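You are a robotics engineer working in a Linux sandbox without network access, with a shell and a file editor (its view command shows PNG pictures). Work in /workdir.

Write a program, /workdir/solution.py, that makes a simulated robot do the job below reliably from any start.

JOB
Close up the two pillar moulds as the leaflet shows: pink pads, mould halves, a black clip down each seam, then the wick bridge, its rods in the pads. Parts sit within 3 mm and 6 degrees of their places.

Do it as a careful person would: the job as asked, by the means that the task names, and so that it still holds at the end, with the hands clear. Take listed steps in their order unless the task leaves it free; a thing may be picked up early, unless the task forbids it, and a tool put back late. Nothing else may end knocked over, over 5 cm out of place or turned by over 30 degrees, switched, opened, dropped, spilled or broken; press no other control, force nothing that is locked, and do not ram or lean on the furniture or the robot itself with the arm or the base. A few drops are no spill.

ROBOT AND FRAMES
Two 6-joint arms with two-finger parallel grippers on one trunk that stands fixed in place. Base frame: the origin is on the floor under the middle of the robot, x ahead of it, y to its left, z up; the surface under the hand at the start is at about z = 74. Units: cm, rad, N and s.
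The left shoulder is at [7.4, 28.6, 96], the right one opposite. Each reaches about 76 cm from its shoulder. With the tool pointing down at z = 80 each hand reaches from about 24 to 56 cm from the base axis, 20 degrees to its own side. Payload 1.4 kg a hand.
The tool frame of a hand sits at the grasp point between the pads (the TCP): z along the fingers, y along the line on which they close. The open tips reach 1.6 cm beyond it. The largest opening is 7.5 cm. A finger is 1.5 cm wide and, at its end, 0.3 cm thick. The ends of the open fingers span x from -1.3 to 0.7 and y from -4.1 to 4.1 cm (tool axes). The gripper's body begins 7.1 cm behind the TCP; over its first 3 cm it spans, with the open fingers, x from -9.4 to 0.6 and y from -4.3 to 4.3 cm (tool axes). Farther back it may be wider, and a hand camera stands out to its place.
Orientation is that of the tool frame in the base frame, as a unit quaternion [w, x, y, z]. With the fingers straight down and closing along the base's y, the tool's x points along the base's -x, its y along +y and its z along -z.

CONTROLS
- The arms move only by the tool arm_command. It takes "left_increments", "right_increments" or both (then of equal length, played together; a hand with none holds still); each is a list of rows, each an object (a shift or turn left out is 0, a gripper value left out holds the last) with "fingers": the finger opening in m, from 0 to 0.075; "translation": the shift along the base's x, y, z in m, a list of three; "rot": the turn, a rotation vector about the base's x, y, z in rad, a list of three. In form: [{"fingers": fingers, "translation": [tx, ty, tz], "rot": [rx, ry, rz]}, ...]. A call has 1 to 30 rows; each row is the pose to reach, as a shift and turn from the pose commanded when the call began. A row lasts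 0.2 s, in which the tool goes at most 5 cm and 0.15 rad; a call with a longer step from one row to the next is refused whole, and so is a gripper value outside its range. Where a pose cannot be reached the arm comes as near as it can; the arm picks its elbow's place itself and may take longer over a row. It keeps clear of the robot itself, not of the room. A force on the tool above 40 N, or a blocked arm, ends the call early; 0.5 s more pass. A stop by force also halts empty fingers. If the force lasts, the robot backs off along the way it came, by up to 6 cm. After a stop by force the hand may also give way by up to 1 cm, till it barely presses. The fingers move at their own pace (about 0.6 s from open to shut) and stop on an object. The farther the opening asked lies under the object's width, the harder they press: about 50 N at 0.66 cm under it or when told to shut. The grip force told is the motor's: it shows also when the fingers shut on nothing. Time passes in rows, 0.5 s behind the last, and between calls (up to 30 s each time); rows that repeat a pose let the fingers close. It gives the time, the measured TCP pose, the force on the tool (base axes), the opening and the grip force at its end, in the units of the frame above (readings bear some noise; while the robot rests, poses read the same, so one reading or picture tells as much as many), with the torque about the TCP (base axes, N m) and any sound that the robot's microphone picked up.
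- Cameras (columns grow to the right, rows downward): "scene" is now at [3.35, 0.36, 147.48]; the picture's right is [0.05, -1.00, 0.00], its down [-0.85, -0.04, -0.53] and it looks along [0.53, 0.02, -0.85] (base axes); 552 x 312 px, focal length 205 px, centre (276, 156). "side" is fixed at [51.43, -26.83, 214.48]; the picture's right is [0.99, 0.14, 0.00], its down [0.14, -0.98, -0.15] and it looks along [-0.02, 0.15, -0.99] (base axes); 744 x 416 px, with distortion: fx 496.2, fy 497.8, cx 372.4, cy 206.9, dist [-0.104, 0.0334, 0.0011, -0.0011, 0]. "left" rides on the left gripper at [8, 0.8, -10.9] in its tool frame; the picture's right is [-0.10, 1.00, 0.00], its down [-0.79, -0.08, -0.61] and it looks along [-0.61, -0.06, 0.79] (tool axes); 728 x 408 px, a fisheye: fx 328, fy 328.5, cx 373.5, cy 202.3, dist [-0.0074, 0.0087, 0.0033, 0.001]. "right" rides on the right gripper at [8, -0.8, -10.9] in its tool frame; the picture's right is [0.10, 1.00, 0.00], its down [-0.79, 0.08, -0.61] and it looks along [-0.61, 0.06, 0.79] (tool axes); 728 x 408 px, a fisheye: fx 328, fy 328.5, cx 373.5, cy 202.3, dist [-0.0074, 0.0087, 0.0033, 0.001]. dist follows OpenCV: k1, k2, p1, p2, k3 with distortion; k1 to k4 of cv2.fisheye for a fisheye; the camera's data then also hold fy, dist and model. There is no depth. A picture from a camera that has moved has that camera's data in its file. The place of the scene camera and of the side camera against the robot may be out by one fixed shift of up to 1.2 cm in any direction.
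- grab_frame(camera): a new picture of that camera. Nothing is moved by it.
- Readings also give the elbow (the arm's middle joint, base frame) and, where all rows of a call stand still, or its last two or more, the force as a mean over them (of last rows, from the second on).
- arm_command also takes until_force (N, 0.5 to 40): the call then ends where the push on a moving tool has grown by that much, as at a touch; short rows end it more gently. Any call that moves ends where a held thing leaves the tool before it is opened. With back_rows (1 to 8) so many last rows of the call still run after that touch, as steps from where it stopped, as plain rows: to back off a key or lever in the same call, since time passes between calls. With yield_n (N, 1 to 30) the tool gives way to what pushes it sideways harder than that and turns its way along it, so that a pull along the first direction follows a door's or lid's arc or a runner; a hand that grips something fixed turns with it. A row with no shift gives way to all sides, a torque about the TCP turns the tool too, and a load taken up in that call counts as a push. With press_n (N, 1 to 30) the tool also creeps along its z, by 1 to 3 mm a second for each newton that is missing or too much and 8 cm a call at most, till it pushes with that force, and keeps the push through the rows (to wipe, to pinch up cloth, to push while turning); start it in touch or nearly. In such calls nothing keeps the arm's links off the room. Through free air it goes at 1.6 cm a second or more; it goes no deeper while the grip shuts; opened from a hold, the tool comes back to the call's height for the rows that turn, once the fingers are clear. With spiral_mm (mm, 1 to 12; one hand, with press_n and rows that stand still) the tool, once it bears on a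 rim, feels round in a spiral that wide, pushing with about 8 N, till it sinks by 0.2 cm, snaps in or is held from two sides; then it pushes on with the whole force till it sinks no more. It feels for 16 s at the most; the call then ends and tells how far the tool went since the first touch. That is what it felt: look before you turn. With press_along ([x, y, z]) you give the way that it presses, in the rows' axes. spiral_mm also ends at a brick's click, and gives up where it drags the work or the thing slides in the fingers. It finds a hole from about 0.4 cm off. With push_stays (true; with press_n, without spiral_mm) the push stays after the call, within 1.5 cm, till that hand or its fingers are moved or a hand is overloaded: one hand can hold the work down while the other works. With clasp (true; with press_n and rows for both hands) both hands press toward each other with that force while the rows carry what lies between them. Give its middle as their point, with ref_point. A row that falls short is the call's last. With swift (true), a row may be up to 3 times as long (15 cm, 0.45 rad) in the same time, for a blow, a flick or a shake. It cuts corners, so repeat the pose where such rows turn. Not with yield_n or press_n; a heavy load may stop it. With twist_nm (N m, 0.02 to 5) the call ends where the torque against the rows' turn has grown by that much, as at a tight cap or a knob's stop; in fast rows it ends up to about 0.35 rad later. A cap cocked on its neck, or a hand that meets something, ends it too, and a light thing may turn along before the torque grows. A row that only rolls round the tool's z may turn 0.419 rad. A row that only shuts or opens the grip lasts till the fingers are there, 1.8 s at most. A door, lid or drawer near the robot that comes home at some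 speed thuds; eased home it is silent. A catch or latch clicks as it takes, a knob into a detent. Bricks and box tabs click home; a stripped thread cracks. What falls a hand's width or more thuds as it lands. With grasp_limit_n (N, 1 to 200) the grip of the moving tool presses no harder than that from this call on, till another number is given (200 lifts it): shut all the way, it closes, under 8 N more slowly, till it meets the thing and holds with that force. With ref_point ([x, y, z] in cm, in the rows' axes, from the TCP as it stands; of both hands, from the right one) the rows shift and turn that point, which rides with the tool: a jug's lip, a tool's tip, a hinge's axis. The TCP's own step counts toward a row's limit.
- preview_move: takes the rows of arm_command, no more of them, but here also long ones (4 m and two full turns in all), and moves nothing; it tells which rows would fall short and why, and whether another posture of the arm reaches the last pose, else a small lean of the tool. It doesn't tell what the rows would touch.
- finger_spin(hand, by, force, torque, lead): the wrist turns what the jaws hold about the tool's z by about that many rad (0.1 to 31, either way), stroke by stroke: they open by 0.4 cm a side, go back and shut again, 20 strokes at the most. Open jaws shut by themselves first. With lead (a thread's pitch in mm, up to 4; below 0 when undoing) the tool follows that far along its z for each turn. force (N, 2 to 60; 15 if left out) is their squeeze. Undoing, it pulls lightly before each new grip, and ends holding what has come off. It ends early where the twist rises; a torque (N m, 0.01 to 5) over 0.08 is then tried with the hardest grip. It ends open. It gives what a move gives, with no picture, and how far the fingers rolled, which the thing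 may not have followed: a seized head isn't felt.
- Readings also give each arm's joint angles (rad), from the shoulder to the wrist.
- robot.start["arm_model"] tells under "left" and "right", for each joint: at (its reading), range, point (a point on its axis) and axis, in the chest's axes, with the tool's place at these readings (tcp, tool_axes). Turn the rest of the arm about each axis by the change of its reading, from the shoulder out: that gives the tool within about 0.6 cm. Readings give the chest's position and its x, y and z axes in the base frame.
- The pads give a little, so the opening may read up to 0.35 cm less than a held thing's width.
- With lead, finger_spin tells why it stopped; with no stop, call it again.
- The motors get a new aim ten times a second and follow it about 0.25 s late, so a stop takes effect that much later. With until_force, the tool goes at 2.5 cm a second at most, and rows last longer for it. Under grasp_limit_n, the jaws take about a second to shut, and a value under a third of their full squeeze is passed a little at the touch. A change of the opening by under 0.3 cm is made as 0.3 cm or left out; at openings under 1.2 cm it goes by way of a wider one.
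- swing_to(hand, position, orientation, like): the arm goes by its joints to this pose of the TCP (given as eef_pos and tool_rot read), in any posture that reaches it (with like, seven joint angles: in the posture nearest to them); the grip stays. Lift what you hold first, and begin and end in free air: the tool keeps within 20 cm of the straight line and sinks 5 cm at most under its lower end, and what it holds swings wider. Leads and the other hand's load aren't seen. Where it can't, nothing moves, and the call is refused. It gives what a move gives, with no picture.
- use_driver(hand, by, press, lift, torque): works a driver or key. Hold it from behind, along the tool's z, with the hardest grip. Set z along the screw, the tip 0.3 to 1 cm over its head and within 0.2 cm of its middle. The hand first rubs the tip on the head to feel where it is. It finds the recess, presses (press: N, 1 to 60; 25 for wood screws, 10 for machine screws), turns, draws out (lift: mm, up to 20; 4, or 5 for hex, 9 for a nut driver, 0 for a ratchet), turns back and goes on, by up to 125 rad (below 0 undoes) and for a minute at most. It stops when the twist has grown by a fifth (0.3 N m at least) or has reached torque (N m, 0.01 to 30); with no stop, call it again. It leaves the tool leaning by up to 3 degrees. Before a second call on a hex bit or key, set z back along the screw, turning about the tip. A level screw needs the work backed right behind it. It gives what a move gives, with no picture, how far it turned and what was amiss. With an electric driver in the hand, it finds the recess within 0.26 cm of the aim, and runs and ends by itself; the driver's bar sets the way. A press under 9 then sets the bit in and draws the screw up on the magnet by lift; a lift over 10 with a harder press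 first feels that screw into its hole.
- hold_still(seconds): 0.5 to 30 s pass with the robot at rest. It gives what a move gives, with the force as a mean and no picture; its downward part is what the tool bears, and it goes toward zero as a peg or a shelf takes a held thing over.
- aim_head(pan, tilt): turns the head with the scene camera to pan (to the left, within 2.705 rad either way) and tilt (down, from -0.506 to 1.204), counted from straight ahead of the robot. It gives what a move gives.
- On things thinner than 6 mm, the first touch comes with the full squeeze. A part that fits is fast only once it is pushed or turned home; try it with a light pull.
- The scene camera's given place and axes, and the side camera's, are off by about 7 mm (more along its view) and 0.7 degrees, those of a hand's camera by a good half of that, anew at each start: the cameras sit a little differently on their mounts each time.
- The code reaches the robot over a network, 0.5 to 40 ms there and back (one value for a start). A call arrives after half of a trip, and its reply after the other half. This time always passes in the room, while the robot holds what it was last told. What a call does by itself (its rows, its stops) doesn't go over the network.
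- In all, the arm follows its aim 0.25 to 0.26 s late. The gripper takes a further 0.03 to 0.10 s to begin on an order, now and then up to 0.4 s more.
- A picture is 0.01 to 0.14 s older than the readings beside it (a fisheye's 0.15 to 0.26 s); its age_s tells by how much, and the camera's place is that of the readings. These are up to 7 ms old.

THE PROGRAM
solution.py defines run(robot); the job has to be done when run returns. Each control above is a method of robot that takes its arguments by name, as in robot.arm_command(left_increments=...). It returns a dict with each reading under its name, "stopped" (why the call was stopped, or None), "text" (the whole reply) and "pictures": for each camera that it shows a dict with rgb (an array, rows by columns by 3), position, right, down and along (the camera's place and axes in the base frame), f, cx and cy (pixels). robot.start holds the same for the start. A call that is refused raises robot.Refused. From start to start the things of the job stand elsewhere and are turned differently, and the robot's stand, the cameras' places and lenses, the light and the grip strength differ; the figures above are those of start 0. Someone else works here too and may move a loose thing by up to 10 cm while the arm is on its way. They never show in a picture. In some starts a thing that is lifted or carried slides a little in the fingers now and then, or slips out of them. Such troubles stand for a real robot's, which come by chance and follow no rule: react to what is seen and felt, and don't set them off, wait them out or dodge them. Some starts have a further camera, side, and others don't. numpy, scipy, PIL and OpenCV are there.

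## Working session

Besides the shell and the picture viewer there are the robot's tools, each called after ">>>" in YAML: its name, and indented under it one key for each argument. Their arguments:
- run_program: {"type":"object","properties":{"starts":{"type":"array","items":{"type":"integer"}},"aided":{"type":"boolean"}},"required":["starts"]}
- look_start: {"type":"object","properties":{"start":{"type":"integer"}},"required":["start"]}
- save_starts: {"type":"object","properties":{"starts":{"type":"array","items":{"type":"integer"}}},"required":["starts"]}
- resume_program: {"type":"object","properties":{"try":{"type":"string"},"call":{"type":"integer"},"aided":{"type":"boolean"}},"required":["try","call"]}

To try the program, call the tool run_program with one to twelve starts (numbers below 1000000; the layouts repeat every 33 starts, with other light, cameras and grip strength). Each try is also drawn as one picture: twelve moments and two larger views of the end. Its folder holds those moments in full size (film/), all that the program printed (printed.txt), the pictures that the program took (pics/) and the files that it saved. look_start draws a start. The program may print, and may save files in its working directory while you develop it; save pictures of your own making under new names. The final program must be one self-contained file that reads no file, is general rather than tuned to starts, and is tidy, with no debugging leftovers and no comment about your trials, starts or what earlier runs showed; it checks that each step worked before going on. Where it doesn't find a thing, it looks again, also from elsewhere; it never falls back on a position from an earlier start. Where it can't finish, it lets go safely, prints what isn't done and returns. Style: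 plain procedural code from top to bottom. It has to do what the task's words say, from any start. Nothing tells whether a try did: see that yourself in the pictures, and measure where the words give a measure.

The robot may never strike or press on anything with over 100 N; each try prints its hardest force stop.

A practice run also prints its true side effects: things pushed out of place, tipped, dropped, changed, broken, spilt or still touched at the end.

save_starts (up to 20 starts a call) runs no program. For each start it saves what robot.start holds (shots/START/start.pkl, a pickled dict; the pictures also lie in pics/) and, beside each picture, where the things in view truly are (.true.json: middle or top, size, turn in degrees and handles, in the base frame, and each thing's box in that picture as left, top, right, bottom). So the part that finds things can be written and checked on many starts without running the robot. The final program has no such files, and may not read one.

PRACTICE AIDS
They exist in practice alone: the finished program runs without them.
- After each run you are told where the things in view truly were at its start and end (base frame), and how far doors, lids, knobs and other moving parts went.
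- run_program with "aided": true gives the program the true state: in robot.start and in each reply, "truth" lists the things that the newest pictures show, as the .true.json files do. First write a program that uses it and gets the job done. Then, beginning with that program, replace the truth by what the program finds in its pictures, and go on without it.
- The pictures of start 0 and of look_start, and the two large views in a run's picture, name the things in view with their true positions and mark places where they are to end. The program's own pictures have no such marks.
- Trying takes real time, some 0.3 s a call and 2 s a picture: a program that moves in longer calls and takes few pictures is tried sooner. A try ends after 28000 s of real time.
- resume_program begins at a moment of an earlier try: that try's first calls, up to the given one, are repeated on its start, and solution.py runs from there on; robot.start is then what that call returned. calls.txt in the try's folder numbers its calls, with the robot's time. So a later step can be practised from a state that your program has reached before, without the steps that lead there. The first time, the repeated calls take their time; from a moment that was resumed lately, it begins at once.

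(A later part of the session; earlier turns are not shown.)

View /workdir/runs/027_start31/film.png

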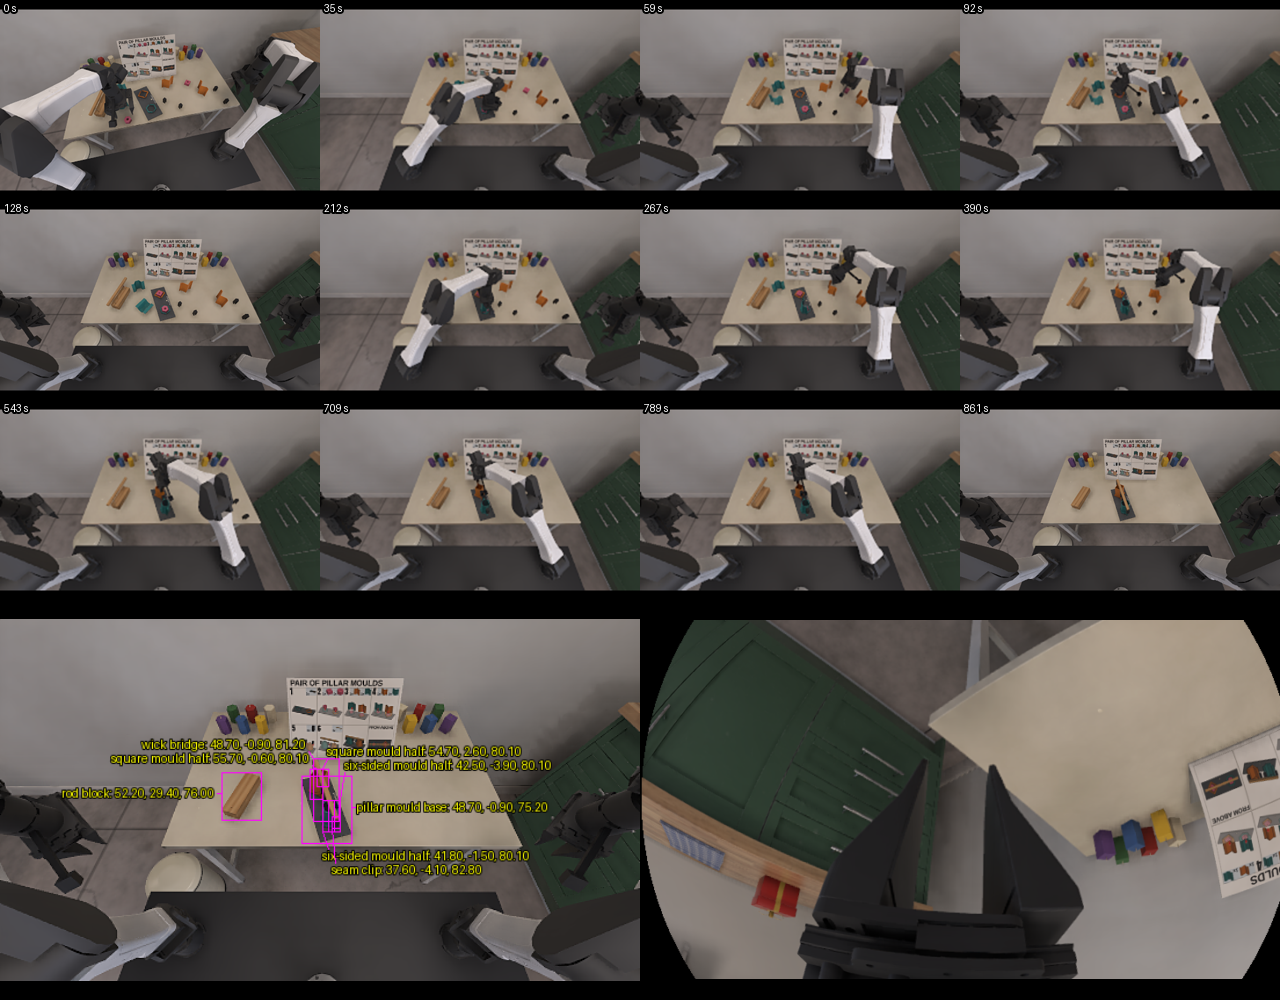

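>>> run_program:
  starts: [166,199,139,136,137,138,140,141,142,143,144,145]

```text
start 166: the program ran to its end; ended at 714 s after 470 calls; force stops 0; side effects: none; picture: runs/029_start166/film.png
truly, at the start (base frame, cm): pillar mould base middle [54.4, -20.5, 75.2], turned -135.0 degrees; six-sided floor pad middle [72.2, -5.3, 75.2], turned 3.0 degrees; six-sided mould half middle [56.7, 0.7, 78.5], turned 95.0 degrees; six-sided mould half middle [76.5, -14.1, 78.5], turned -110.0 degrees; square floor pad middle [34.0, -35.5, 75.2], turned 150.0 degrees; square mould half middle [62.5, -34.4, 78.5], turned -113.0 degrees; square mould half middle [45.2, -12.2, 78.5], turned 5.0 degrees; seam clip middle [29.0, -55.5, 76.2], turned -39.0 degrees; seam clip middle [36.7, -29.5, 76.2], turned 37.0 degrees; seam clip middle [51.8, -55.9, 76.2], turned 33.0 degrees; seam clip middle [43.1, -35.0, 76.2], turned 17.0 degrees; wick bridge middle [75.2, 11.9, 79.7], turned -37.0 degrees; yellow square pillar middle [56.6, -69.3, 77.6], turned -84.0 degrees; blue square pillar middle [50.6, -75.3, 77.6], turned -67.0 degrees; leaflet middle [76.3, -45.7, 87.3], turned -131.0 degrees
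truly, at the end (base frame, cm): pillar mould base middle [54.4, -20.5, 75.2], turned -135.0 degrees; six-sided floor pad middle [59.2, -15.7, 76.2], turned 44.0 degrees; six-sided mould half middle [58.4, -14.8, 80.1], turned 44.0 degrees; six-sided mould half middle [60.1, -16.6, 80.1], turned -136.0 degrees; square floor pad middle [49.6, -25.4, 76.2], turned -45.0 degrees; square mould half middle [48.5, -24.2, 80.1], turned 45.0 degrees; square mould half middle [50.8, -26.5, 80.1], turned -135.0 degrees; seam clip middle [46.3, -28.7, 82.8], turned -135.0 degrees; seam clip middle [53.1, -21.9, 82.8], turned 45.0 degrees; seam clip middle [62.7, -12.2, 82.8], turned 45.0 degrees; seam clip middle [55.8, -19.0, 82.8], turned -135.0 degrees; wick bridge middle [54.5, -20.5, 81.2], turned -135.0 degrees
Both moulds are closed up.

start 199: the program ran to its end; ended at 822 s after 544 calls; force stops 0; side effects: none; picture: runs/029_start199/film.png
truly, at the start (base frame, cm): pillar mould base middle [54.4, -20.5, 75.2], turned -135.0 degrees; six-sided floor pad middle [72.2, -5.3, 75.2], turned 3.0 degrees; six-sided mould half middle [56.7, 0.7, 78.5], turned 95.0 degrees; six-sided mould half middle [76.5, -14.1, 78.5], turned -110.0 degrees; square floor pad middle [34.0, -35.5, 75.2], turned 150.0 degrees; square mould half middle [62.5, -34.4, 78.5], turned -113.0 degrees; square mould half middle [45.2, -12.2, 78.5], turned 5.0 degrees; seam clip middle [29.0, -55.5, 76.2], turned -39.0 degrees; seam clip middle [36.7, -29.5, 76.2], turned 37.0 degrees; seam clip middle [51.8, -55.9, 76.2], turned 33.0 degrees; seam clip middle [43.1, -35.0, 76.2], turned 17.0 degrees; wick bridge middle [75.2, 11.9, 79.7], turned -37.0 degrees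; yellow square pillar middle [56.6, -69.3, 77.6], turned -84.0 degrees; blue square pillar middle [50.6, -75.3, 77.6], turned -67.0 degrees; leaflet middle [76.3, -45.7, 87.3], turned -131.0 degrees
truly, at the end (base frame, cm): pillar mould base middle [54.4, -20.5, 75.2], turned -135.0 degrees; six-sided floor pad middle [59.3, -15.7, 76.2], turned 45.0 degrees; six-sided mould half middle [60.2, -16.6, 80.1], turned -136.0 degrees; six-sided mould half middle [58.4, -14.8, 80.1], turned 44.0 degrees; square floor pad middle [49.6, -25.4, 76.2], turned -45.0 degrees; square mould half middle [48.5, -24.2, 80.1], turned 45.0 degrees; square mould half middle [50.8, -26.5, 80.1], turned -135.0 degrees; seam clip middle [46.3, -28.7, 82.8], turned -135.0 degrees; seam clip middle [53.1, -21.9, 82.8], turned 45.0 degrees; seam clip middle [62.7, -12.4, 82.8], turned 45.0 degrees; seam clip middle [55.8, -19.2, 82.8], turned -136.0 degrees; wick bridge middle [54.4, -20.5, 81.2], turned -136.0 degrees
square pad: something has been moved
Both moulds are closed up.

start 139: the program ran to its end; ended at 610 s after 403 calls; force stops 0; side effects: none; picture: runs/029_start139/film.png
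truly, at the start (base frame, cm): pillar mould base middle [49.6, -10.0, 75.2], turned -179.0 degrees; six-sided floor pad middle [59.4, 20.8, 75.2], turned -143.0 degrees; six-sided mould half middle [59.3, 5.5, 78.5], turned -76.0 degrees; six-sided mould half middle [47.8, 3.1, 78.5], turned -67.0 degrees; square floor pad middle [72.8, -14.2, 75.2], turned 46.0 degrees; square mould half middle [40.3, -51.5, 78.5], turned 149.0 degrees; square mould half middle [57.0, -23.7, 78.5], turned 63.0 degrees; seam clip middle [58.5, -42.4, 76.2], turned -176.0 degrees; seam clip middle [46.8, -21.5, 76.2], turned -128.0 degrees; seam clip middle [52.8, -39.6, 76.2], turned -120.0 degrees; seam clip middle [56.4, -34.4, 76.2], turned -99.0 degrees; wick bridge middle [62.1, 36.3, 79.7], turned -5.0 degrees
truly, at the end (base frame, cm): pillar mould base middle [49.6, -10.0, 75.2], turned -179.0 degrees; six-sided floor pad middle [56.3, -9.8, 76.2], turned -118.0 degrees; six-sided mould half middle [56.4, -11.1, 80.1], turned -178.0 degrees; six-sided mould half middle [56.3, -8.6, 80.1], turned 2.0 degrees; square floor pad middle [42.7, -10.2, 76.2], turned -89.0 degrees; square mould half middle [42.7, -8.5, 80.1], turned 2.0 degrees; square mould half middle [42.8, -11.8, 80.1], turned -179.0 degrees; seam clip middle [38.0, -10.4, 82.8], turned -179.0 degrees; seam clip middle [51.6, -10.1, 82.8], turned -178.0 degrees; seam clip middle [61.2, -9.7, 82.8], turned 2.0 degrees; seam clip middle [47.6, -10.1, 82.8], turned 1.0 degrees; wick bridge middle [49.4, -10.0, 81.2], turned 2.0 degrees
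square pad: stopped in row 16 (right hand): the held thing left the tool; the commanded pose is now the measured one
square pad: the part slipped out of the fingers
Both moulds are closed up.

start 136: the program ran to its end; ended at 662 s after 436 calls; force stops 0; side effects: none; picture: runs/029_start136/film.png
truly, at the start (base frame, cm): pillar mould base middle [55.2, 11.9, 75.2], turned 49.0 degrees; six-sided floor pad middle [36.1, 23.4, 75.2], turned -137.0 degrees; six-sided mould half middle [62.2, 32.4, 78.5], turned -122.0 degrees; six-sided mould half middle [37.3, 33.4, 78.5], turned -62.0 degrees; square floor pad middle [36.1, 7.0, 75.2], turned -25.0 degrees; square mould half middle [37.3, -23.8, 78.5], turned -84.0 degrees; square mould half middle [58.0, -12.2, 78.5], turned -156.0 degrees; seam clip middle [68.9, -9.2, 76.2], turned -116.0 degrees; seam clip middle [72.7, -18.4, 76.2], turned -34.0 degrees; seam clip middle [50.2, -8.5, 76.2], turned 35.0 degrees; seam clip middle [42.9, -10.9, 76.2], turned 166.0 degrees; wick bridge middle [43.8, 47.5, 79.7], turned -14.0 degrees; rod block middle [43.8, 47.4, 76.0], turned -14.0 degrees
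truly, at the end (base frame, cm): pillar mould base middle [55.2, 11.9, 75.2], turned 49.0 degrees; six-sided floor pad middle [50.8, 6.8, 76.2], turned -11.0 degrees; six-sided mould half middle [49.8, 7.6, 80.1], turned 49.0 degrees; six-sided mould half middle [51.7, 5.9, 80.1], turned -131.0 degrees; square floor pad middle [59.7, 17.0, 76.2], turned 49.0 degrees; square mould half middle [60.9, 16.0, 80.1], turned -131.0 degrees; square mould half middle [58.4, 18.1, 80.1], turned 49.0 degrees; seam clip middle [62.8, 20.6, 82.8], turned 49.0 degrees; seam clip middle [56.5, 13.3, 82.8], turned -131.0 degrees; seam clip middle [54.0, 10.4, 82.8], turned 50.0 degrees; seam clip middle [47.6, 3.1, 82.8], turned -130.0 degrees; wick bridge middle [55.3, 11.8, 81.2], turned 49.0 degrees; rod block middle [43.7, 47.4, 76.0], turned -14.0 degrees
Both moulds are closed up.

start 137: the program ran to its end; ended at 477 s after 319 calls; force stops 0; side effects: none; picture: runs/029_start137/film.png
truly, at the start (base frame, cm): pillar mould base middle [37.3, 1.4, 75.2], turned 72.0 degrees; six-sided floor pad middle [23.0, 7.7, 75.2], turned -34.0 degrees; six-sided mould half middle [38.3, 23.3, 78.5], turned -115.0 degrees; six-sided mould half middle [53.8, 20.0, 78.5], turned -41.0 degrees; square floor pad middle [22.5, -7.1, 75.2], turned 124.0 degrees; square mould half middle [50.3, -39.8, 78.5], turned -102.0 degrees; square mould half middle [53.7, -10.0, 78.5], turned -55.0 degrees; seam clip middle [50.5, -28.6, 76.2], turned 55.0 degrees; seam clip middle [22.0, -28.4, 76.2], turned -45.0 degrees; seam clip middle [53.2, -23.5, 76.2], turned -140.0 degrees; seam clip middle [37.2, -45.7, 76.2], turned 3.0 degrees; wick bridge middle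 [42.6, 36.8, 79.7], turned 0.0 degrees; rod block middle [42.6, 36.7, 76.0], turned 0.0 degrees; leaflet middle [71.0, -2.6, 87.3], turned -91.0 degrees; yellow square pillar middle [74.0, -34.0, 77.6], turned -39.0 degrees
truly, at the end (base frame, cm): pillar mould base middle [37.3, 1.4, 75.2], turned 72.0 degrees; six-sided floor pad middle [35.2, -5.1, 76.2], turned -108.0 degrees; six-sided mould half middle [34.0, -4.7, 80.1], turned 72.0 degrees; six-sided mould half middle [36.3, -5.5, 80.1], turned -108.0 degrees; square floor pad middle [39.4, 7.8, 76.2], turned 72.0 degrees; square mould half middle [40.9, 7.3, 80.1], turned -108.0 degrees; square mould half middle [37.8, 8.3, 80.1], turned 72.0 degrees; seam clip middle [36.7, -0.6, 82.8], turned 72.0 degrees; seam clip middle [33.7, -9.7, 82.8], turned -108.0 degrees; seam clip middle [37.9, 3.2, 82.8], turned -108.0 degrees; seam clip middle [41.0, 12.4, 82.8], turned 72.0 degrees; wick bridge middle [37.3, 1.3, 81.2], turned -108.0 degrees; rod block middle [42.6, 36.7, 76.0], turned 0.0 degrees
Both moulds are closed up.

start 138: the program ran to its end; ended at 625 s after 418 calls; force stops 0; side effects: none; picture: runs/029_start138/film.png
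truly, at the start (base frame, cm): pillar mould base middle [46.8, 10.6, 75.2], turned 3.0 degrees; six-sided floor pad middle [39.0, 25.5, 75.2], turned 55.0 degrees; six-sided mould half middle [38.4, 39.9, 78.5], turned -144.0 degrees; six-sided mould half middle [61.8, 26.6, 78.5], turned 35.0 degrees; square floor pad middle [61.7, -22.2, 75.2], turned -86.0 degrees; square mould half middle [35.1, -13.4, 78.5], turned 53.0 degrees; square mould half middle [55.3, -13.6, 78.5], turned 0.0 degrees; seam clip middle [44.8, -42.2, 76.2], turned 111.0 degrees; seam clip middle [46.3, -8.4, 76.2], turned -82.0 degrees; seam clip middle [40.3, -29.6, 76.2], turned 146.0 degrees; seam clip middle [32.6, -24.2, 76.2], turned 8.0 degrees; wick bridge middle [54.0, 47.3, 79.7], turned -4.0 degrees; rod block middle [54.0, 47.1, 76.0], turned -4.0 degrees
truly, at the end (base frame, cm): pillar mould base middle [46.8, 10.6, 75.2], turned 3.0 degrees; six-sided floor pad middle [40.0, 10.3, 76.2], turned 122.0 degrees; six-sided mould half middle [40.1, 9.0, 80.1], turned -178.0 degrees; six-sided mould half middle [40.0, 11.5, 80.1], turned 2.0 degrees; square floor pad middle [53.6, 10.9, 76.2], turned -87.0 degrees; square mould half middle [53.7, 9.3, 80.1], turned -177.0 degrees; square mould half middle [53.5, 12.6, 80.1], turned 3.0 degrees; seam clip middle [44.9, 10.4, 82.8], turned 3.0 degrees; seam clip middle [35.2, 10.0, 82.8], turned -177.0 degrees; seam clip middle [48.8, 10.7, 82.8], turned -177.0 degrees; wick bridge middle [46.9, 10.5, 81.2], turned 3.0 degrees; rod block middle [54.0, 47.1, 76.0], turned -4.0 degrees
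Both moulds are closed up.

start 140: the program ran to its end; ended at 656 s after 442 calls; force stops 0; side effects: none; picture: runs/029_start140/film.png
truly, at the start (base frame, cm): pillar mould base middle [48.6, 6.1, 75.2], turned -172.0 degrees; six-sided floor pad middle [53.7, 27.7, 75.2], turned 179.0 degrees; six-sided mould half middle [71.4, 16.6, 78.5], turned -67.0 degrees; six-sided mould half middle [48.0, 20.3, 78.5], turned 161.0 degrees; square floor pad middle [42.5, -11.4, 75.2], turned 179.0 degrees; square mould half middle [56.4, -20.6, 78.5], turned 3.0 degrees; square mould half middle [68.1, -1.6, 78.5], turned 108.0 degrees; seam clip middle [47.3, -5.5, 76.2], turned -100.0 degrees; seam clip middle [60.4, -9.9, 76.2], turned 23.0 degrees; seam clip middle [42.7, -19.5, 76.2], turned -151.0 degrees; seam clip middle [56.1, -35.3, 76.2], turned -78.0 degrees; wick bridge middle [54.6, 48.8, 79.7], turned 7.0 degrees; rod block middle [54.6, 48.7, 76.0], turned 7.0 degrees
truly, at the end (base frame, cm): pillar mould base middle [48.6, 6.1, 75.2], turned -172.0 degrees; six-sided floor pad middle [55.3, 7.0, 76.2], turned -112.0 degrees; six-sided mould half middle [55.2, 8.2, 80.1], turned 7.0 degrees; six-sided mould half middle [55.5, 5.7, 80.1], turned -173.0 degrees; square floor pad middle [41.8, 5.1, 76.2], turned -82.0 degrees; square mould half middle [41.6, 6.7, 80.1], turned 8.0 degrees; square mould half middle [42.1, 3.5, 80.1], turned -172.0 degrees; seam clip middle [50.5, 6.3, 82.8], turned -173.0 degrees; seam clip middle [46.7, 5.7, 82.8], turned 8.0 degrees; seam clip middle [60.1, 7.6, 82.8], turned 7.0 degrees; seam clip middle [37.1, 4.4, 82.8], turned -172.0 degrees; wick bridge middle [48.5, 6.1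, 81.2], turned 8.0 degrees; rod block middle [54.5, 48.6, 76.0], turned 7.0 degrees
rear square half: the hand meets something
Both moulds are closed up.

start 141: the program ran to its end; ended at 531 s after 352 calls; force stops 0; side effects: none; picture: runs/029_start141/film.png
truly, at the start (base frame, cm): pillar mould base middle [37.7, 5.9, 75.2], turned -83.0 degrees; six-sided floor pad middle [52.4, 39.3, 75.2], turned 32.0 degrees; six-sided mould half middle [34.7, 54.6, 78.5], turned -55.0 degrees; six-sided mould half middle [36.3, 27.0, 78.5], turned -24.0 degrees; square floor pad middle [24.8, -12.8, 75.2], turned -98.0 degrees; square mould half middle [52.4, 18.6, 78.5], turned -147.0 degrees; square mould half middle [25.3, -30.2, 78.5], turned 99.0 degrees; seam clip middle [34.2, -42.0, 76.2], turned -2.0 degrees; seam clip middle [49.8, -5.3, 76.2], turned -52.0 degrees; seam clip middle [45.7, -31.8, 76.2], turned -69.0 degrees; seam clip middle [38.6, -14.5, 76.2], turned -129.0 degrees; wick bridge middle [29.7, 40.2, 79.7], turned 12.0 degrees; rod block middle [29.7, 40.1, 76.0], turned 12.0 degrees
truly, at the end (base frame, cm): pillar mould base middle [37.7, 5.9, 75.2], turned -83.0 degrees; six-sided floor pad middle [36.9, 12.6, 76.2], turned 97.0 degrees; six-sided mould half middle [35.6, 12.4, 80.1], turned 97.0 degrees; six-sided mould half middle [38.1, 12.8, 80.1], turned -83.0 degrees; square floor pad middle [38.6, -0.9, 76.2], turned 97.0 degrees; square mould half middle [40.2, -0.7, 80.1], turned -83.0 degrees; square mould half middle [37.0, -1.2, 80.1], turned 97.0 degrees; seam clip middle [39.3, -5.7, 82.8], turned -83.0 degrees; seam clip middle [37.5, 7.8, 82.8], turned -83.0 degrees; seam clip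 middle [36.3, 17.4, 82.8], turned 98.0 degrees; seam clip middle [38.1, 3.8, 82.8], turned 97.0 degrees; wick bridge middle [37.7, 5.7, 81.2], turned -83.0 degrees; rod block middle [29.7, 40.1, 76.0], turned 12.0 degrees
Both moulds are closed up.

start 142: the program ran to its end; ended at 732 s after 486 calls; force stops 0; side effects: none; picture: runs/029_start142/film.png
truly, at the start (base frame, cm): pillar mould base middle [50.8, 8.6, 75.2], turned -75.0 degrees; six-sided floor pad middle [23.9, 41.4, 75.2], turned -141.0 degrees; six-sided mould half middle [31.5, 19.1, 78.5], turned 172.0 degrees; six-sided mould half middle [48.0, 30.8, 78.5], turned -7.0 degrees; square floor pad middle [29.1, 3.0, 75.2], turned -147.0 degrees; square mould half middle [36.6, -12.3, 78.5], turned 167.0 degrees; square mould half middle [54.9, -18.6, 78.5], turned 128.0 degrees; seam clip middle [41.9, -33.4, 76.2], turned 80.0 degrees; seam clip middle [28.7, -10.2, 76.2], turned 150.0 degrees; seam clip middle [63.1, -24.5, 76.2], turned 35.0 degrees; seam clip middle [27.0, -19.3, 76.2], turned -165.0 degrees; wick bridge middle [41.4, 41.1, 79.7], turned -24.0 degrees; rod block middle [41.3, 41.0, 76.0], turned -24.0 degrees
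truly, at the end (base frame, cm): pillar mould base middle [50.8, 8.6, 75.2], turned -75.0 degrees; six-sided floor pad middle [49.0, 15.1, 76.2], turned -135.0 degrees; six-sided mould half middle [47.8, 14.8, 80.1], turned 104.0 degrees; six-sided mould half middle [50.3, 15.5, 80.1], turned -75.0 degrees; square floor pad middle [52.5, 2.0, 76.2], turned -75.0 degrees; square mould half middle [50.9, 1.5, 80.1], turned 105.0 degrees; square mould half middle [54.1, 2.3, 80.1], turned -75.0 degrees; seam clip middle [53.8, -2.7, 82.8], turned -75.0 degrees; seam clip middle [50.3, 10.5, 82.8], turned -76.0 degrees; seam clip middle [47.8, 19.9, 82.8], turned 105.0 degrees; seam clip middle [51.4, 6.5, 82.8], turned 104.0 degrees; wick bridge middle [50.9, 8.6, 81.2], turned -75.0 degrees; rod block middle [41.3, 41.0, 76.0], turned -24.0 degrees
Both moulds are closed up.

start 143: the program ran to its end; ended at 551 s after 352 calls; force stops 0; side effects: none; picture: runs/029_start143/film.png
truly, at the start (base frame, cm): pillar mould base middle [37.3, -3.3, 75.2], turned -82.0 degrees; six-sided floor pad middle [24.2, 19.4, 75.2], turned 22.0 degrees; six-sided mould half middle [21.2, 0.4, 78.5], turned 35.0 degrees; six-sided mould half middle [37.1, 19.5, 78.5], turned -167.0 degrees; square floor pad middle [44.0, -23.6, 75.2], turned 139.0 degrees; square mould half middle [23.9, -22.7, 78.5], turned 70.0 degrees; square mould half middle [46.8, -43.5, 78.5], turned -163.0 degrees; seam clip middle [18.0, -29.0, 76.2], turned -83.0 degrees; seam clip middle [26.8, -34.3, 76.2], turned 156.0 degrees; seam clip middle [32.5, -24.2, 76.2], turned -35.0 degrees; seam clip middle [52.9, -29.1, 76.2], turned -69.0 degrees; wick bridge middle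 [43.5, 38.0, 79.7], turned -32.0 degrees; leaflet middle [64.9, 2.2, 87.3], turned -84.0 degrees; rod block middle [43.4, 37.9, 76.0], turned -32.0 degrees; yellow square pillar middle [69.0, -34.0, 77.6], turned -39.0 degrees
truly, at the end (base frame, cm): pillar mould base middle [37.3, -3.3, 75.2], turned -82.0 degrees; six-sided floor pad middle [36.3, 3.4, 76.2], turned -142.0 degrees; six-sided mould half middle [37.6, 3.5, 80.1], turned -82.0 degrees; six-sided mould half middle [35.1, 3.2, 80.1], turned 98.0 degrees; square floor pad middle [38.2, -10.1, 76.2], turned -82.0 degrees; square mould half middle [39.8, -9.9, 80.1], turned -82.0 degrees; square mould half middle [36.6, -10.3, 80.1], turned 98.0 degrees; seam clip middle [35.8, 8.1, 82.8], turned 98.0 degrees; seam clip middle [39.0, -14.9, 82.8], turned -82.0 degrees; seam clip middle [37.0, -1.4, 82.8], turned -82.0 degrees; seam clip middle [37.6, -5.4, 82.8], turned 98.0 degrees; wick bridge middle [37.3, -3.4, 81.2], turned -82.0 degrees; rod block middle [43.4, 37.9, 76.0], turned -32.0 degrees
Both moulds are closed up.

start 144: the program ran to its end; ended at 630 s after 416 calls; force stops 0; side effects: none; picture: runs/029_start144/film.png
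truly, at the start (base frame, cm): pillar mould base middle [36.6, 9.7, 75.2], turned 47.0 degrees; six-sided floor pad middle [42.7, 32.0, 75.2], turned 159.0 degrees; six-sided mould half middle [61.8, 25.1, 78.5], turned 42.0 degrees; six-sided mould half middle [57.1, 10.9, 78.5], turned -70.0 degrees; square floor pad middle [29.2, -13.0, 75.2], turned 71.0 degrees; square mould half middle [49.1, -10.6, 78.5], turned 85.0 degrees; square mould half middle [52.1, -19.7, 78.5], turned 11.0 degrees; seam clip middle [44.6, -29.0, 76.2], turned 112.0 degrees; seam clip middle [39.4, -27.0, 76.2], turned -46.0 degrees; seam clip middle [53.8, -37.8, 76.2], turned -68.0 degrees; seam clip middle [52.8, -0.4, 76.2], turned -171.0 degrees; wick bridge middle [41.1, 46.4, 79.7], turned 9.0 degrees; rod block middle [41.2, 46.3, 76.0], turned 9.0 degrees
truly, at the end (base frame, cm): pillar mould base middle [36.6, 9.7, 75.2], turned 47.0 degrees; six-sided floor pad middle [31.9, 4.7, 76.2], turned -74.0 degrees; six-sided mould half middle [32.8, 3.9, 80.1], turned -134.0 degrees; six-sided mould half middle [31.0, 5.6, 80.1], turned 46.0 degrees; square floor pad middle [41.3, 14.6, 76.2], turned -43.0 degrees; square mould half middle [40.1, 15.8, 80.1], turned 47.0 degrees; square mould half middle [42.4, 13.5, 80.1], turned -133.0 degrees; seam clip middle [44.6, 18.1, 82.8], turned 46.0 degrees; seam clip middle [35.3, 8.2, 82.8], turned 46.0 degrees; seam clip middle [38.0, 11.1, 82.8], turned -133.0 degrees; seam clip middle [28.7, 1.3, 82.8], turned -134.0 degrees; wick bridge middle [36.7, 9.6, 81.2], turned -133.0 degrees; rod block middle [41.1, 46.3, 76.0], turned 9.0 degrees
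Both moulds are closed up.

start 145: the program ran to its end; ended at 687 s after 443 calls; force stops 0; side effects: none; picture: runs/029_start145/film.png
truly, at the start (base frame, cm): pillar mould base middle [42.6, -4.6, 75.2], turned 35.0 degrees; six-sided floor pad middle [43.1, 12.7, 75.2], turned 107.0 degrees; six-sided mould half middle [53.3, 15.7, 78.5], turned -162.0 degrees; six-sided mould half middle [53.0, 30.8, 78.5], turned 42.0 degrees; square floor pad middle [41.6, -36.0, 75.2], turned 85.0 degrees; square mould half middle [40.5, -23.7, 78.5], turned -176.0 degrees; square mould half middle [63.6, -35.1, 78.5], turned 48.0 degrees; seam clip middle [29.9, -28.6, 76.2], turned 166.0 degrees; seam clip middle [29.2, -56.7, 76.2], turned -178.0 degrees; seam clip middle [52.5, -25.9, 76.2], turned -154.0 degrees; seam clip middle [47.4, -42.0, 76.2], turned -59.0 degrees; wick bridge middle [34.3, 29.7, 79.7], turned 20.0 degrees; rod block middle [34.3, 29.6, 76.0], turned 20.0 degrees
truly, at the end (base frame, cm): pillar mould base middle [42.6, -4.6, 75.2], turned 35.0 degrees; six-sided floor pad middle [37.0, -8.5, 76.2], turned -85.0 degrees; six-sided mould half middle [36.3, -7.5, 80.1], turned 35.0 degrees; six-sided mould half middle [37.8, -9.6, 80.1], turned -145.0 degrees; square floor pad middle [48.1, -0.7, 76.2], turned 125.0 degrees; square mould half middle [47.2, 0.6, 80.1], turned 35.0 degrees; square mould half middle [49.1, -2.1, 80.1], turned -145.0 degrees; seam clip middle [44.3, -3.5, 82.8], turned -145.0 degrees; seam clip middle [52.1, 2.0, 82.8], turned 35.0 degrees; seam clip middle [41.0, -5.8, 82.8], turned 36.0 degrees; seam clip middle [33.2, -11.3, 82.8], turned -144.0 degrees; wick bridge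 middle [42.6, -4.7, 81.2], turned -145.0 degrees; rod block middle [34.3, 29.6, 76.0], turned 20.0 degrees
Both moulds are closed up.
```

```bash
cd /workdir/dev; cat endfit.py; echo ------; cat endcheck.py; cat > end029.txt <<'E'
166 54.4 -20.5 -135;p6 59.2 -15.7 76.2 44;h6 58.4 -14.8 80.1 44;h6 60.1 -16.6 80.1 -136;p4 49.6 -25.4 76.2 -45;h4 48.5 -24.2 80.1 45;h4 50.8 -26.5 80.1 -135;c 46.3 -28.7 82.8 -135;c 53.1 -21.9 82.8 45;c 62.7 -12.2 82.8 45;c 55.8 -19.0 82.8 -135;b 54.5 -20.5 81.2 -135
199 54.4 -20.5 -135;p6 59.3 -15.7 76.2 45;h6 60.2 -16.6 80.1 -136;h6 58.4 -14.8 80.1 44;p4 49.6 -25.4 76.2 -45;h4 48.5 -24.2 80.1 45;h4 50.8 -26.5 80.1 -135;c 46.3 -28.7 82.8 -135;c 53.1 -21.9 82.8 45;c 62.7 -12.4 82.8 45;c 55.8 -19.2 82.8 -136;b 54.4 -20.5 81.2 -136
139 49.6 -10.0 -179;p6 56.3 -9.8 76.2 -118;h6 56.4 -11.1 80.1 -178;h6 56.3 -8.6 80.1 2;p4 42.7 -10.2 76.2 -89;h4 42.7 -8.5 80.1 2;h4 42.8 -11.8 80.1 -179;c 38.0 -10.4 82.8 -179;c 51.6 -10.1 82.8 -178;c 61.2 -9.7 82.8 2;c 47.6 -10.1 82.8 1;b 49.4 -10.0 81.2 2
136 55.2 11.9 49;p6 50.8 6.8 76.2 -11;h6 49.8 7.6 80.1 49;h6 51.7 5.9 80.1 -131;p4 59.7 17.0 76.2 49;h4 60.9 16.0 80.1 -131;h4 58.4 18.1 80.1 49;c 62.8 20.6 82.8 49;c 56.5 13.3 82.8 -131;c 54.0 10.4 82.8 50;c 47.6 3.1 82.8 -130;b 55.3 11.8 81.2 49
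137 37.3 1.4 72;p6 35.2 -5.1 76.2 -108;h6 34.0 -4.7 80.1 72;h6 36.3 -5.5 80.1 -108;p4 39.4 7.8 76.2 72;h4 40.9 7.3 80.1 -108;h4 37.8 8.3 80.1 72;c 36.7 -0.6 82.8 72;c 33.7 -9.7 82.8 -108;c 37.9 3.2 82.8 -108;c 41.0 12.4 82.8 72;b 37.3 1.3 81.2 -108
138 46.8 10.6 3;p6 40.0 10.3 76.2 122;h6 40.1 9.0 80.1 -178;h6 40.0 11.5 80.1 2;p4 53.6 10.9 76.2 -87;h4 53.7 9.3 80.1 -177;h4 53.5 12.6 80.1 3;c 44.9 10.4 82.8 3;c 35.2 10.0 82.8 -177;c 48.8 10.7 82.8 -177;b 46.9 10.5 81.2 3
140 48.6 6.1 -172;p6 55.3 7.0 76.2 -112;h6 55.2 8.2 80.1 7;h6 55.5 5.7 80.1 -173;p4 41.8 5.1 76.2 -82;h4 41.6 6.7 80.1 8;h4 42.1 3.5 80.1 -172;c 50.5 6.3 82.8 -173;c 46.7 5.7 82.8 8;c 60.1 7.6 82.8 7;c 37.1 4.4 82.8 -172;b 48.5 6.1 81.2 8
141 37.7 5.9 -83;p6 36.9 12.6 76.2 97;h6 35.6 12.4 80.1 97;h6 38.1 12.8 80.1 -83;p4 38.6 -0.9 76.2 97;h4 40.2 -0.7 80.1 -83;h4 37.0 -1.2 80.1 97;c 39.3 -5.7 82.8 -83;c 37.5 7.8 82.8 -83;c 36.3 17.4 82.8 98;c 38.1 3.8 82.8 97;b 37.7 5.7 81.2 -83
142 50.8 8.6 -75;p6 49.0 15.1 76.2 -135;h6 47.8 14.8 80.1 104;h6 50.3 15.5 80.1 -75;p4 52.5 2.0 76.2 -75;h4 50.9 1.5 80.1 105;h4 54.1 2.3 80.1 -75;c 53.8 -2.7 82.8 -75;c 50.3 10.5 82.8 -76;c 47.8 19.9 82.8 105;c 51.4 6.5 82.8 104;b 50.9 8.6 81.2 -75
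143 37.3 -3.3 -82;p6 36.3 3.4 76.2 -142;h6 37.6 3.5 80.1 -82;h6 35.1 3.2 80.1 98;p4 38.2 -10.1 76.2 -82;h4 39.8 -9.9 80.1 -82;h4 36.6 -10.3 80.1 98;c 35.8 8.1 82.8 98;c 39.0 -14.9 82.8 -82;c 37.0 -1.4 82.8 -82;c 37.6 -5.4 82.8 98;b 37.3 -3.4 81.2 -82
144 36.6 9.7 47;p6 31.9 4.7 76.2 -74;h6 32.8 3.9 80.1 -134;h6 31.0 5.6 80.1 46;p4 41.3 14.6 76.2 -43;h4 40.1 15.8 80.1 47;h4 42.4 13.5 80.1 -133;c 44.6 18.1 82.8 46;c 35.3 8.2 82.8 46;c 38.0 11.1 82.8 -133;c 28.7 1.3 82.8 -134;b 36.7 9.6 81.2 -133
145 42.6 -4.6 35;p6 37.0 -8.5 76.2 -85;h6 36.3 -7.5 80.1 35;h6 37.8 -9.6 80.1 -145;p4 48.1 -0.7 76.2 125;h4 47.2 0.6 80.1 35;h4 49.1 -2.1 80.1 -145;c 44.3 -3.5 82.8 -145;c 52.1 2.0 82.8 35;c 41.0 -5.8 82.8 36;c 33.2 -11.3 82.8 -144;b 42.6 -4.7 81.2 -145
E
python endcheck.py < end029.txt; python endfit.py < end029.txt; ls ../runs/029_start138/pics | tail -22 | grep png
```

```text
"""Like endcheck, but samples the unrounded poses: base within its rounding, weighted by how well pads and halves sit in their sockets."""
import sys,numpy as np
from endnom import NOM
rng=np.random.default_rng(0); N=20000
for line in sys.stdin:
    f=[p.split() for p in line.split(';')]; s=f[0][0]; B=np.array(f[0][1:],float)+rng.uniform(-1,1,(N,3))*[.05,.05,.5]
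    c,n=np.cos(np.radians(B[:,2])),np.sin(np.radians(B[:,2])); w=np.ones(N); out=[]
    for k,*v in f[1:]:
        v=np.array(v,float)
        def local(p): d=p[...,:2]-B[:,:2]; return np.c_[c*d[:,0]+n*d[:,1],-n*d[:,0]+c*d[:,1]]
        l=local(v); m=min(NOM[k],key=lambda m:np.linalg.norm(l.mean(0)-m[:2]))
        if k[0] in 'ph': w*=np.exp(-((l-m[:2])**2).sum(1)/2/0.08**2)
        e=local(v[:2]+rng.uniform(-.05,.05,(N,2)))-m[:2]; out.append((k,e))
    w/=w.sum(); r=[(w@np.linalg.norm(e,axis=1)*10,w@(np.linalg.norm(e,axis=1)>.3),k,w@e*10) for k,e in out]
    b=r[-1]; o=max(r[:-1],key=lambda t:t[0])
    print(s,'bridge %.1f mm (along %.1f across %.1f) P>3: %.2f | worst other %s %.1f mm P>3: %.2f'%(b[0],*b[3],b[1],o[2],o[0],o[1]))
------
"""stdin: one line a try: start  base(x y yaw) then kind x y z yaw ..."""
import sys,numpy as np
NOM={'p6':[(-6.8,0,76.25,0,60)],'p4':[(6.8,0,76.25,0,90)],'h6':[(-6.8,1.25,80.1,0,360),(-6.8,-1.25,80.1,180,360)],'h4':[(6.8,1.62,80.1,0,360),(6.8,-1.62,80.1,180,360)],
'c':[(-11.6,0,82.8,180,360),(-2,0,82.8,0,360),(2,0,82.8,180,360),(11.6,0,82.8,0,360)],'b':[(0,0,81.2,0,180)]}
for line in sys.stdin:
    f=[p.split() for p in line.split(';')]; s=f[0][0]; bx,by,a=map(float,f[0][1:]); c,n=np.cos(np.radians(a)),np.sin(np.radians(a)); out=[]
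    for k,*v in f[1:]:
        x,y,z,w=map(float,v); l=np.array([c*(x-bx)+n*(y-by),-n*(x-bx)+c*(y-by),z])
        m=min(NOM[k],key=lambda m:np.linalg.norm(l-m[:3])); out.append((10*np.linalg.norm(l-m[:3]),abs((w-a-m[3]+m[4]/2)%m[4]-m[4]/2),k))
    print(s,len(out),'parts; worst %.1f mm (%s), worst %.0f deg'%(max(out)[0],max(out)[2],max(o[1] for o in out)))
166 11 parts; worst 1.4 mm (c), worst 1 deg
199 11 parts; worst 1.4 mm (c), worst 1 deg
139 11 parts; worst 2.0 mm (b), worst 1 deg
136 11 parts; worst 1.4 mm (b), worst 1 deg
137 11 parts; worst 1.2 mm (c), worst 0 deg
138 10 parts; worst 1.4 mm (b), worst 1 deg
140 11 parts; worst 1.5 mm (c), worst 1 deg
141 11 parts; worst 2.1 mm (c), worst 1 deg
142 11 parts; worst 1.9 mm (c), worst 1 deg
143 11 parts; worst 1.4 mm (c), worst 0 deg
144 11 parts; worst 1.4 mm (b), worst 1 deg
145 11 parts; worst 1.1 mm (c), worst 1 deg
166 bridge 0.9 mm (along -0.7 across 0.5) P>3: 0.00 | worst other c 1.5 mm P>3: 0.00
199 bridge 0.5 mm (along 0.1 across -0.3) P>3: 0.00 | worst other c 1.2 mm P>3: 0.00
139 bridge 1.7 mm (along 1.7 across -0.0) P>3: 0.00 | worst other c 1.5 mm P>3: 0.00
136 bridge 1.4 mm (along -0.2 across -1.3) P>3: 0.00 | worst other c 1.2 mm P>3: 0.00
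137 bridge 0.9 mm (along -0.7 across -0.4) P>3: 0.00 | worst other c 1.3 mm P>3: 0.00
138 bridge 1.4 mm (along 0.9 across -1.0) P>3: 0.00 | worst other c 1.4 mm P>3: 0.00
140 bridge 1.0 mm (along 0.9 across -0.4) P>3: 0.00 | worst other c 1.4 mm P>3: 0.00
141 bridge 1.7 mm (along 1.7 across -0.4) P>3: 0.00 | worst other c 1.6 mm P>3: 0.00
142 bridge 1.3 mm (along 0.0 across 1.2) P>3: 0.00 | worst other c 1.8 mm P>3: 0.00
143 bridge 0.8 mm (along 0.7 across 0.1) P>3: 0.00 | worst other c 1.5 mm P>3: 0.00
144 bridge 1.5 mm (along 0.1 across -1.4) P>3: 0.00 | worst other c 1.0 mm P>3: 0.00
145 bridge 0.9 mm (along -0.4 across -0.7) P>3: 0.00 | worst other c 1.2 mm P>3: 0.00
441_left.png
443_left.png
445_left.png
447_left.png
449_left.png
451_left.png
453_left.png
455_left.png
457_left.png
459_left.png
463_left.png
```

```bash
cd /workdir/dev; cmp ../solution.py final_v10.py && echo same; cat raw.py; ls ../runs/029_start138/pics | grep png | tail -24 | tr '\n' ' '; echo; ls ../runs/029_start139/pics | grep png | head -50 | tr '\n' ' '; grep -n -i "left the tool" ../runs/029_start139/calls.txt | cut -c1-200
```

```text
same
import cv2,numpy as np,glob,sys,os
fs=sorted(glob.glob('/workdir/runs/%s/pics/*.png'%sys.argv[1].replace(':','_start')),key=lambda f:int(os.path.basename(f).split('_')[0]))
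fs=[f for f in fs if '/000_' not in f]
def im(i):
    a=cv2.imread(fs[i]); a=(255*(a/255.)**0.7).astype(np.uint8)
    if 'scene' not in fs[i]: a=a[::-1,::-1]
    a=cv2.resize(a,(728,408)); cv2.putText(a,'p%d '%i+os.path.basename(fs[i]),(5,20),0,0.6,(0,255,255),1); return a
I=[im(int(i)) for i in sys.argv[2:]]
if len(I)%2 and len(I)>1: I.append(I[0]*0)
cv2.imwrite('/workdir/v/a.png',np.vstack([np.hstack(I[i:i+2]) for i in range(0,len(I),2)]))
409_left.png 411_left.png 413_left.png 416_left.png 418_left.png 420_left.png 422_left.png 426_left.png 428_left.png 430_left.png 432_left.png 434_left.png 438_left.png 441_left.png 443_left.png 445_left.png 447_left.png 449_left.png 451_left.png 453_left.png 455_left.png 457_left.png 459_left.png 463_left.png 
000_left.png 000_right.png 000_scene.png 000_side.png 005_scene.png 008_left.png 010_left.png 013_left.png 016_left.png 019_left.png 021_left.png 024_left.png 030_left.png 034_right.png 037_right.png 039_right.png 043_right.png 045_right.png 048_right.png 050_right.png 053_right.png 055_right.png 060_right.png 062_right.png 065_right.png 067_right.png 069_right.png 073_right.png 078_scene.png 080_right.png 083_right.png 087_right.png 089_right.png 092_right.png 094_right.png 096_right.png 100_right.png 102_right.png 105_right.png 107_right.png 109_right.png 111_right.png 116_right.png 119_right.png 121_right.png 123_right.png 125_right.png 129_right.png 131_right.png 133_right.png 
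```

```bash
cd /workdir/dev; python raw.py 029:138 -14 -9 -8 -1; cp ../v/a.png ../v/b.png; python raw.py 029:139 17 18 19 20 21 22 23 25; sed -n 60,80p ../runs/029_start139/calls.txt | cut -c1-160
```

```text
60 96.7 s arm_command
61 100.7 s arm_command
62 101.7 s aim_head
63 101.7 s grab_frame
64 105.7 s arm_command
65 105.7 s grab_frame
66 109.9 s arm_command
67 109.9 s grab_frame
68 115.5 s arm_command
69 116.3 s arm_command
70 116.3 s grab_frame
71 119.8 s arm_command
72 119.8 s grab_frame
73 132.0 s arm_command
74 132.0 s grab_frame
75 134.9 s arm_command
76 134.9 s grab_frame
77 137.5 s arm_command
78 137.5 s grab_frame
79 139.6 s arm_command
80 141.7 s arm_command
```

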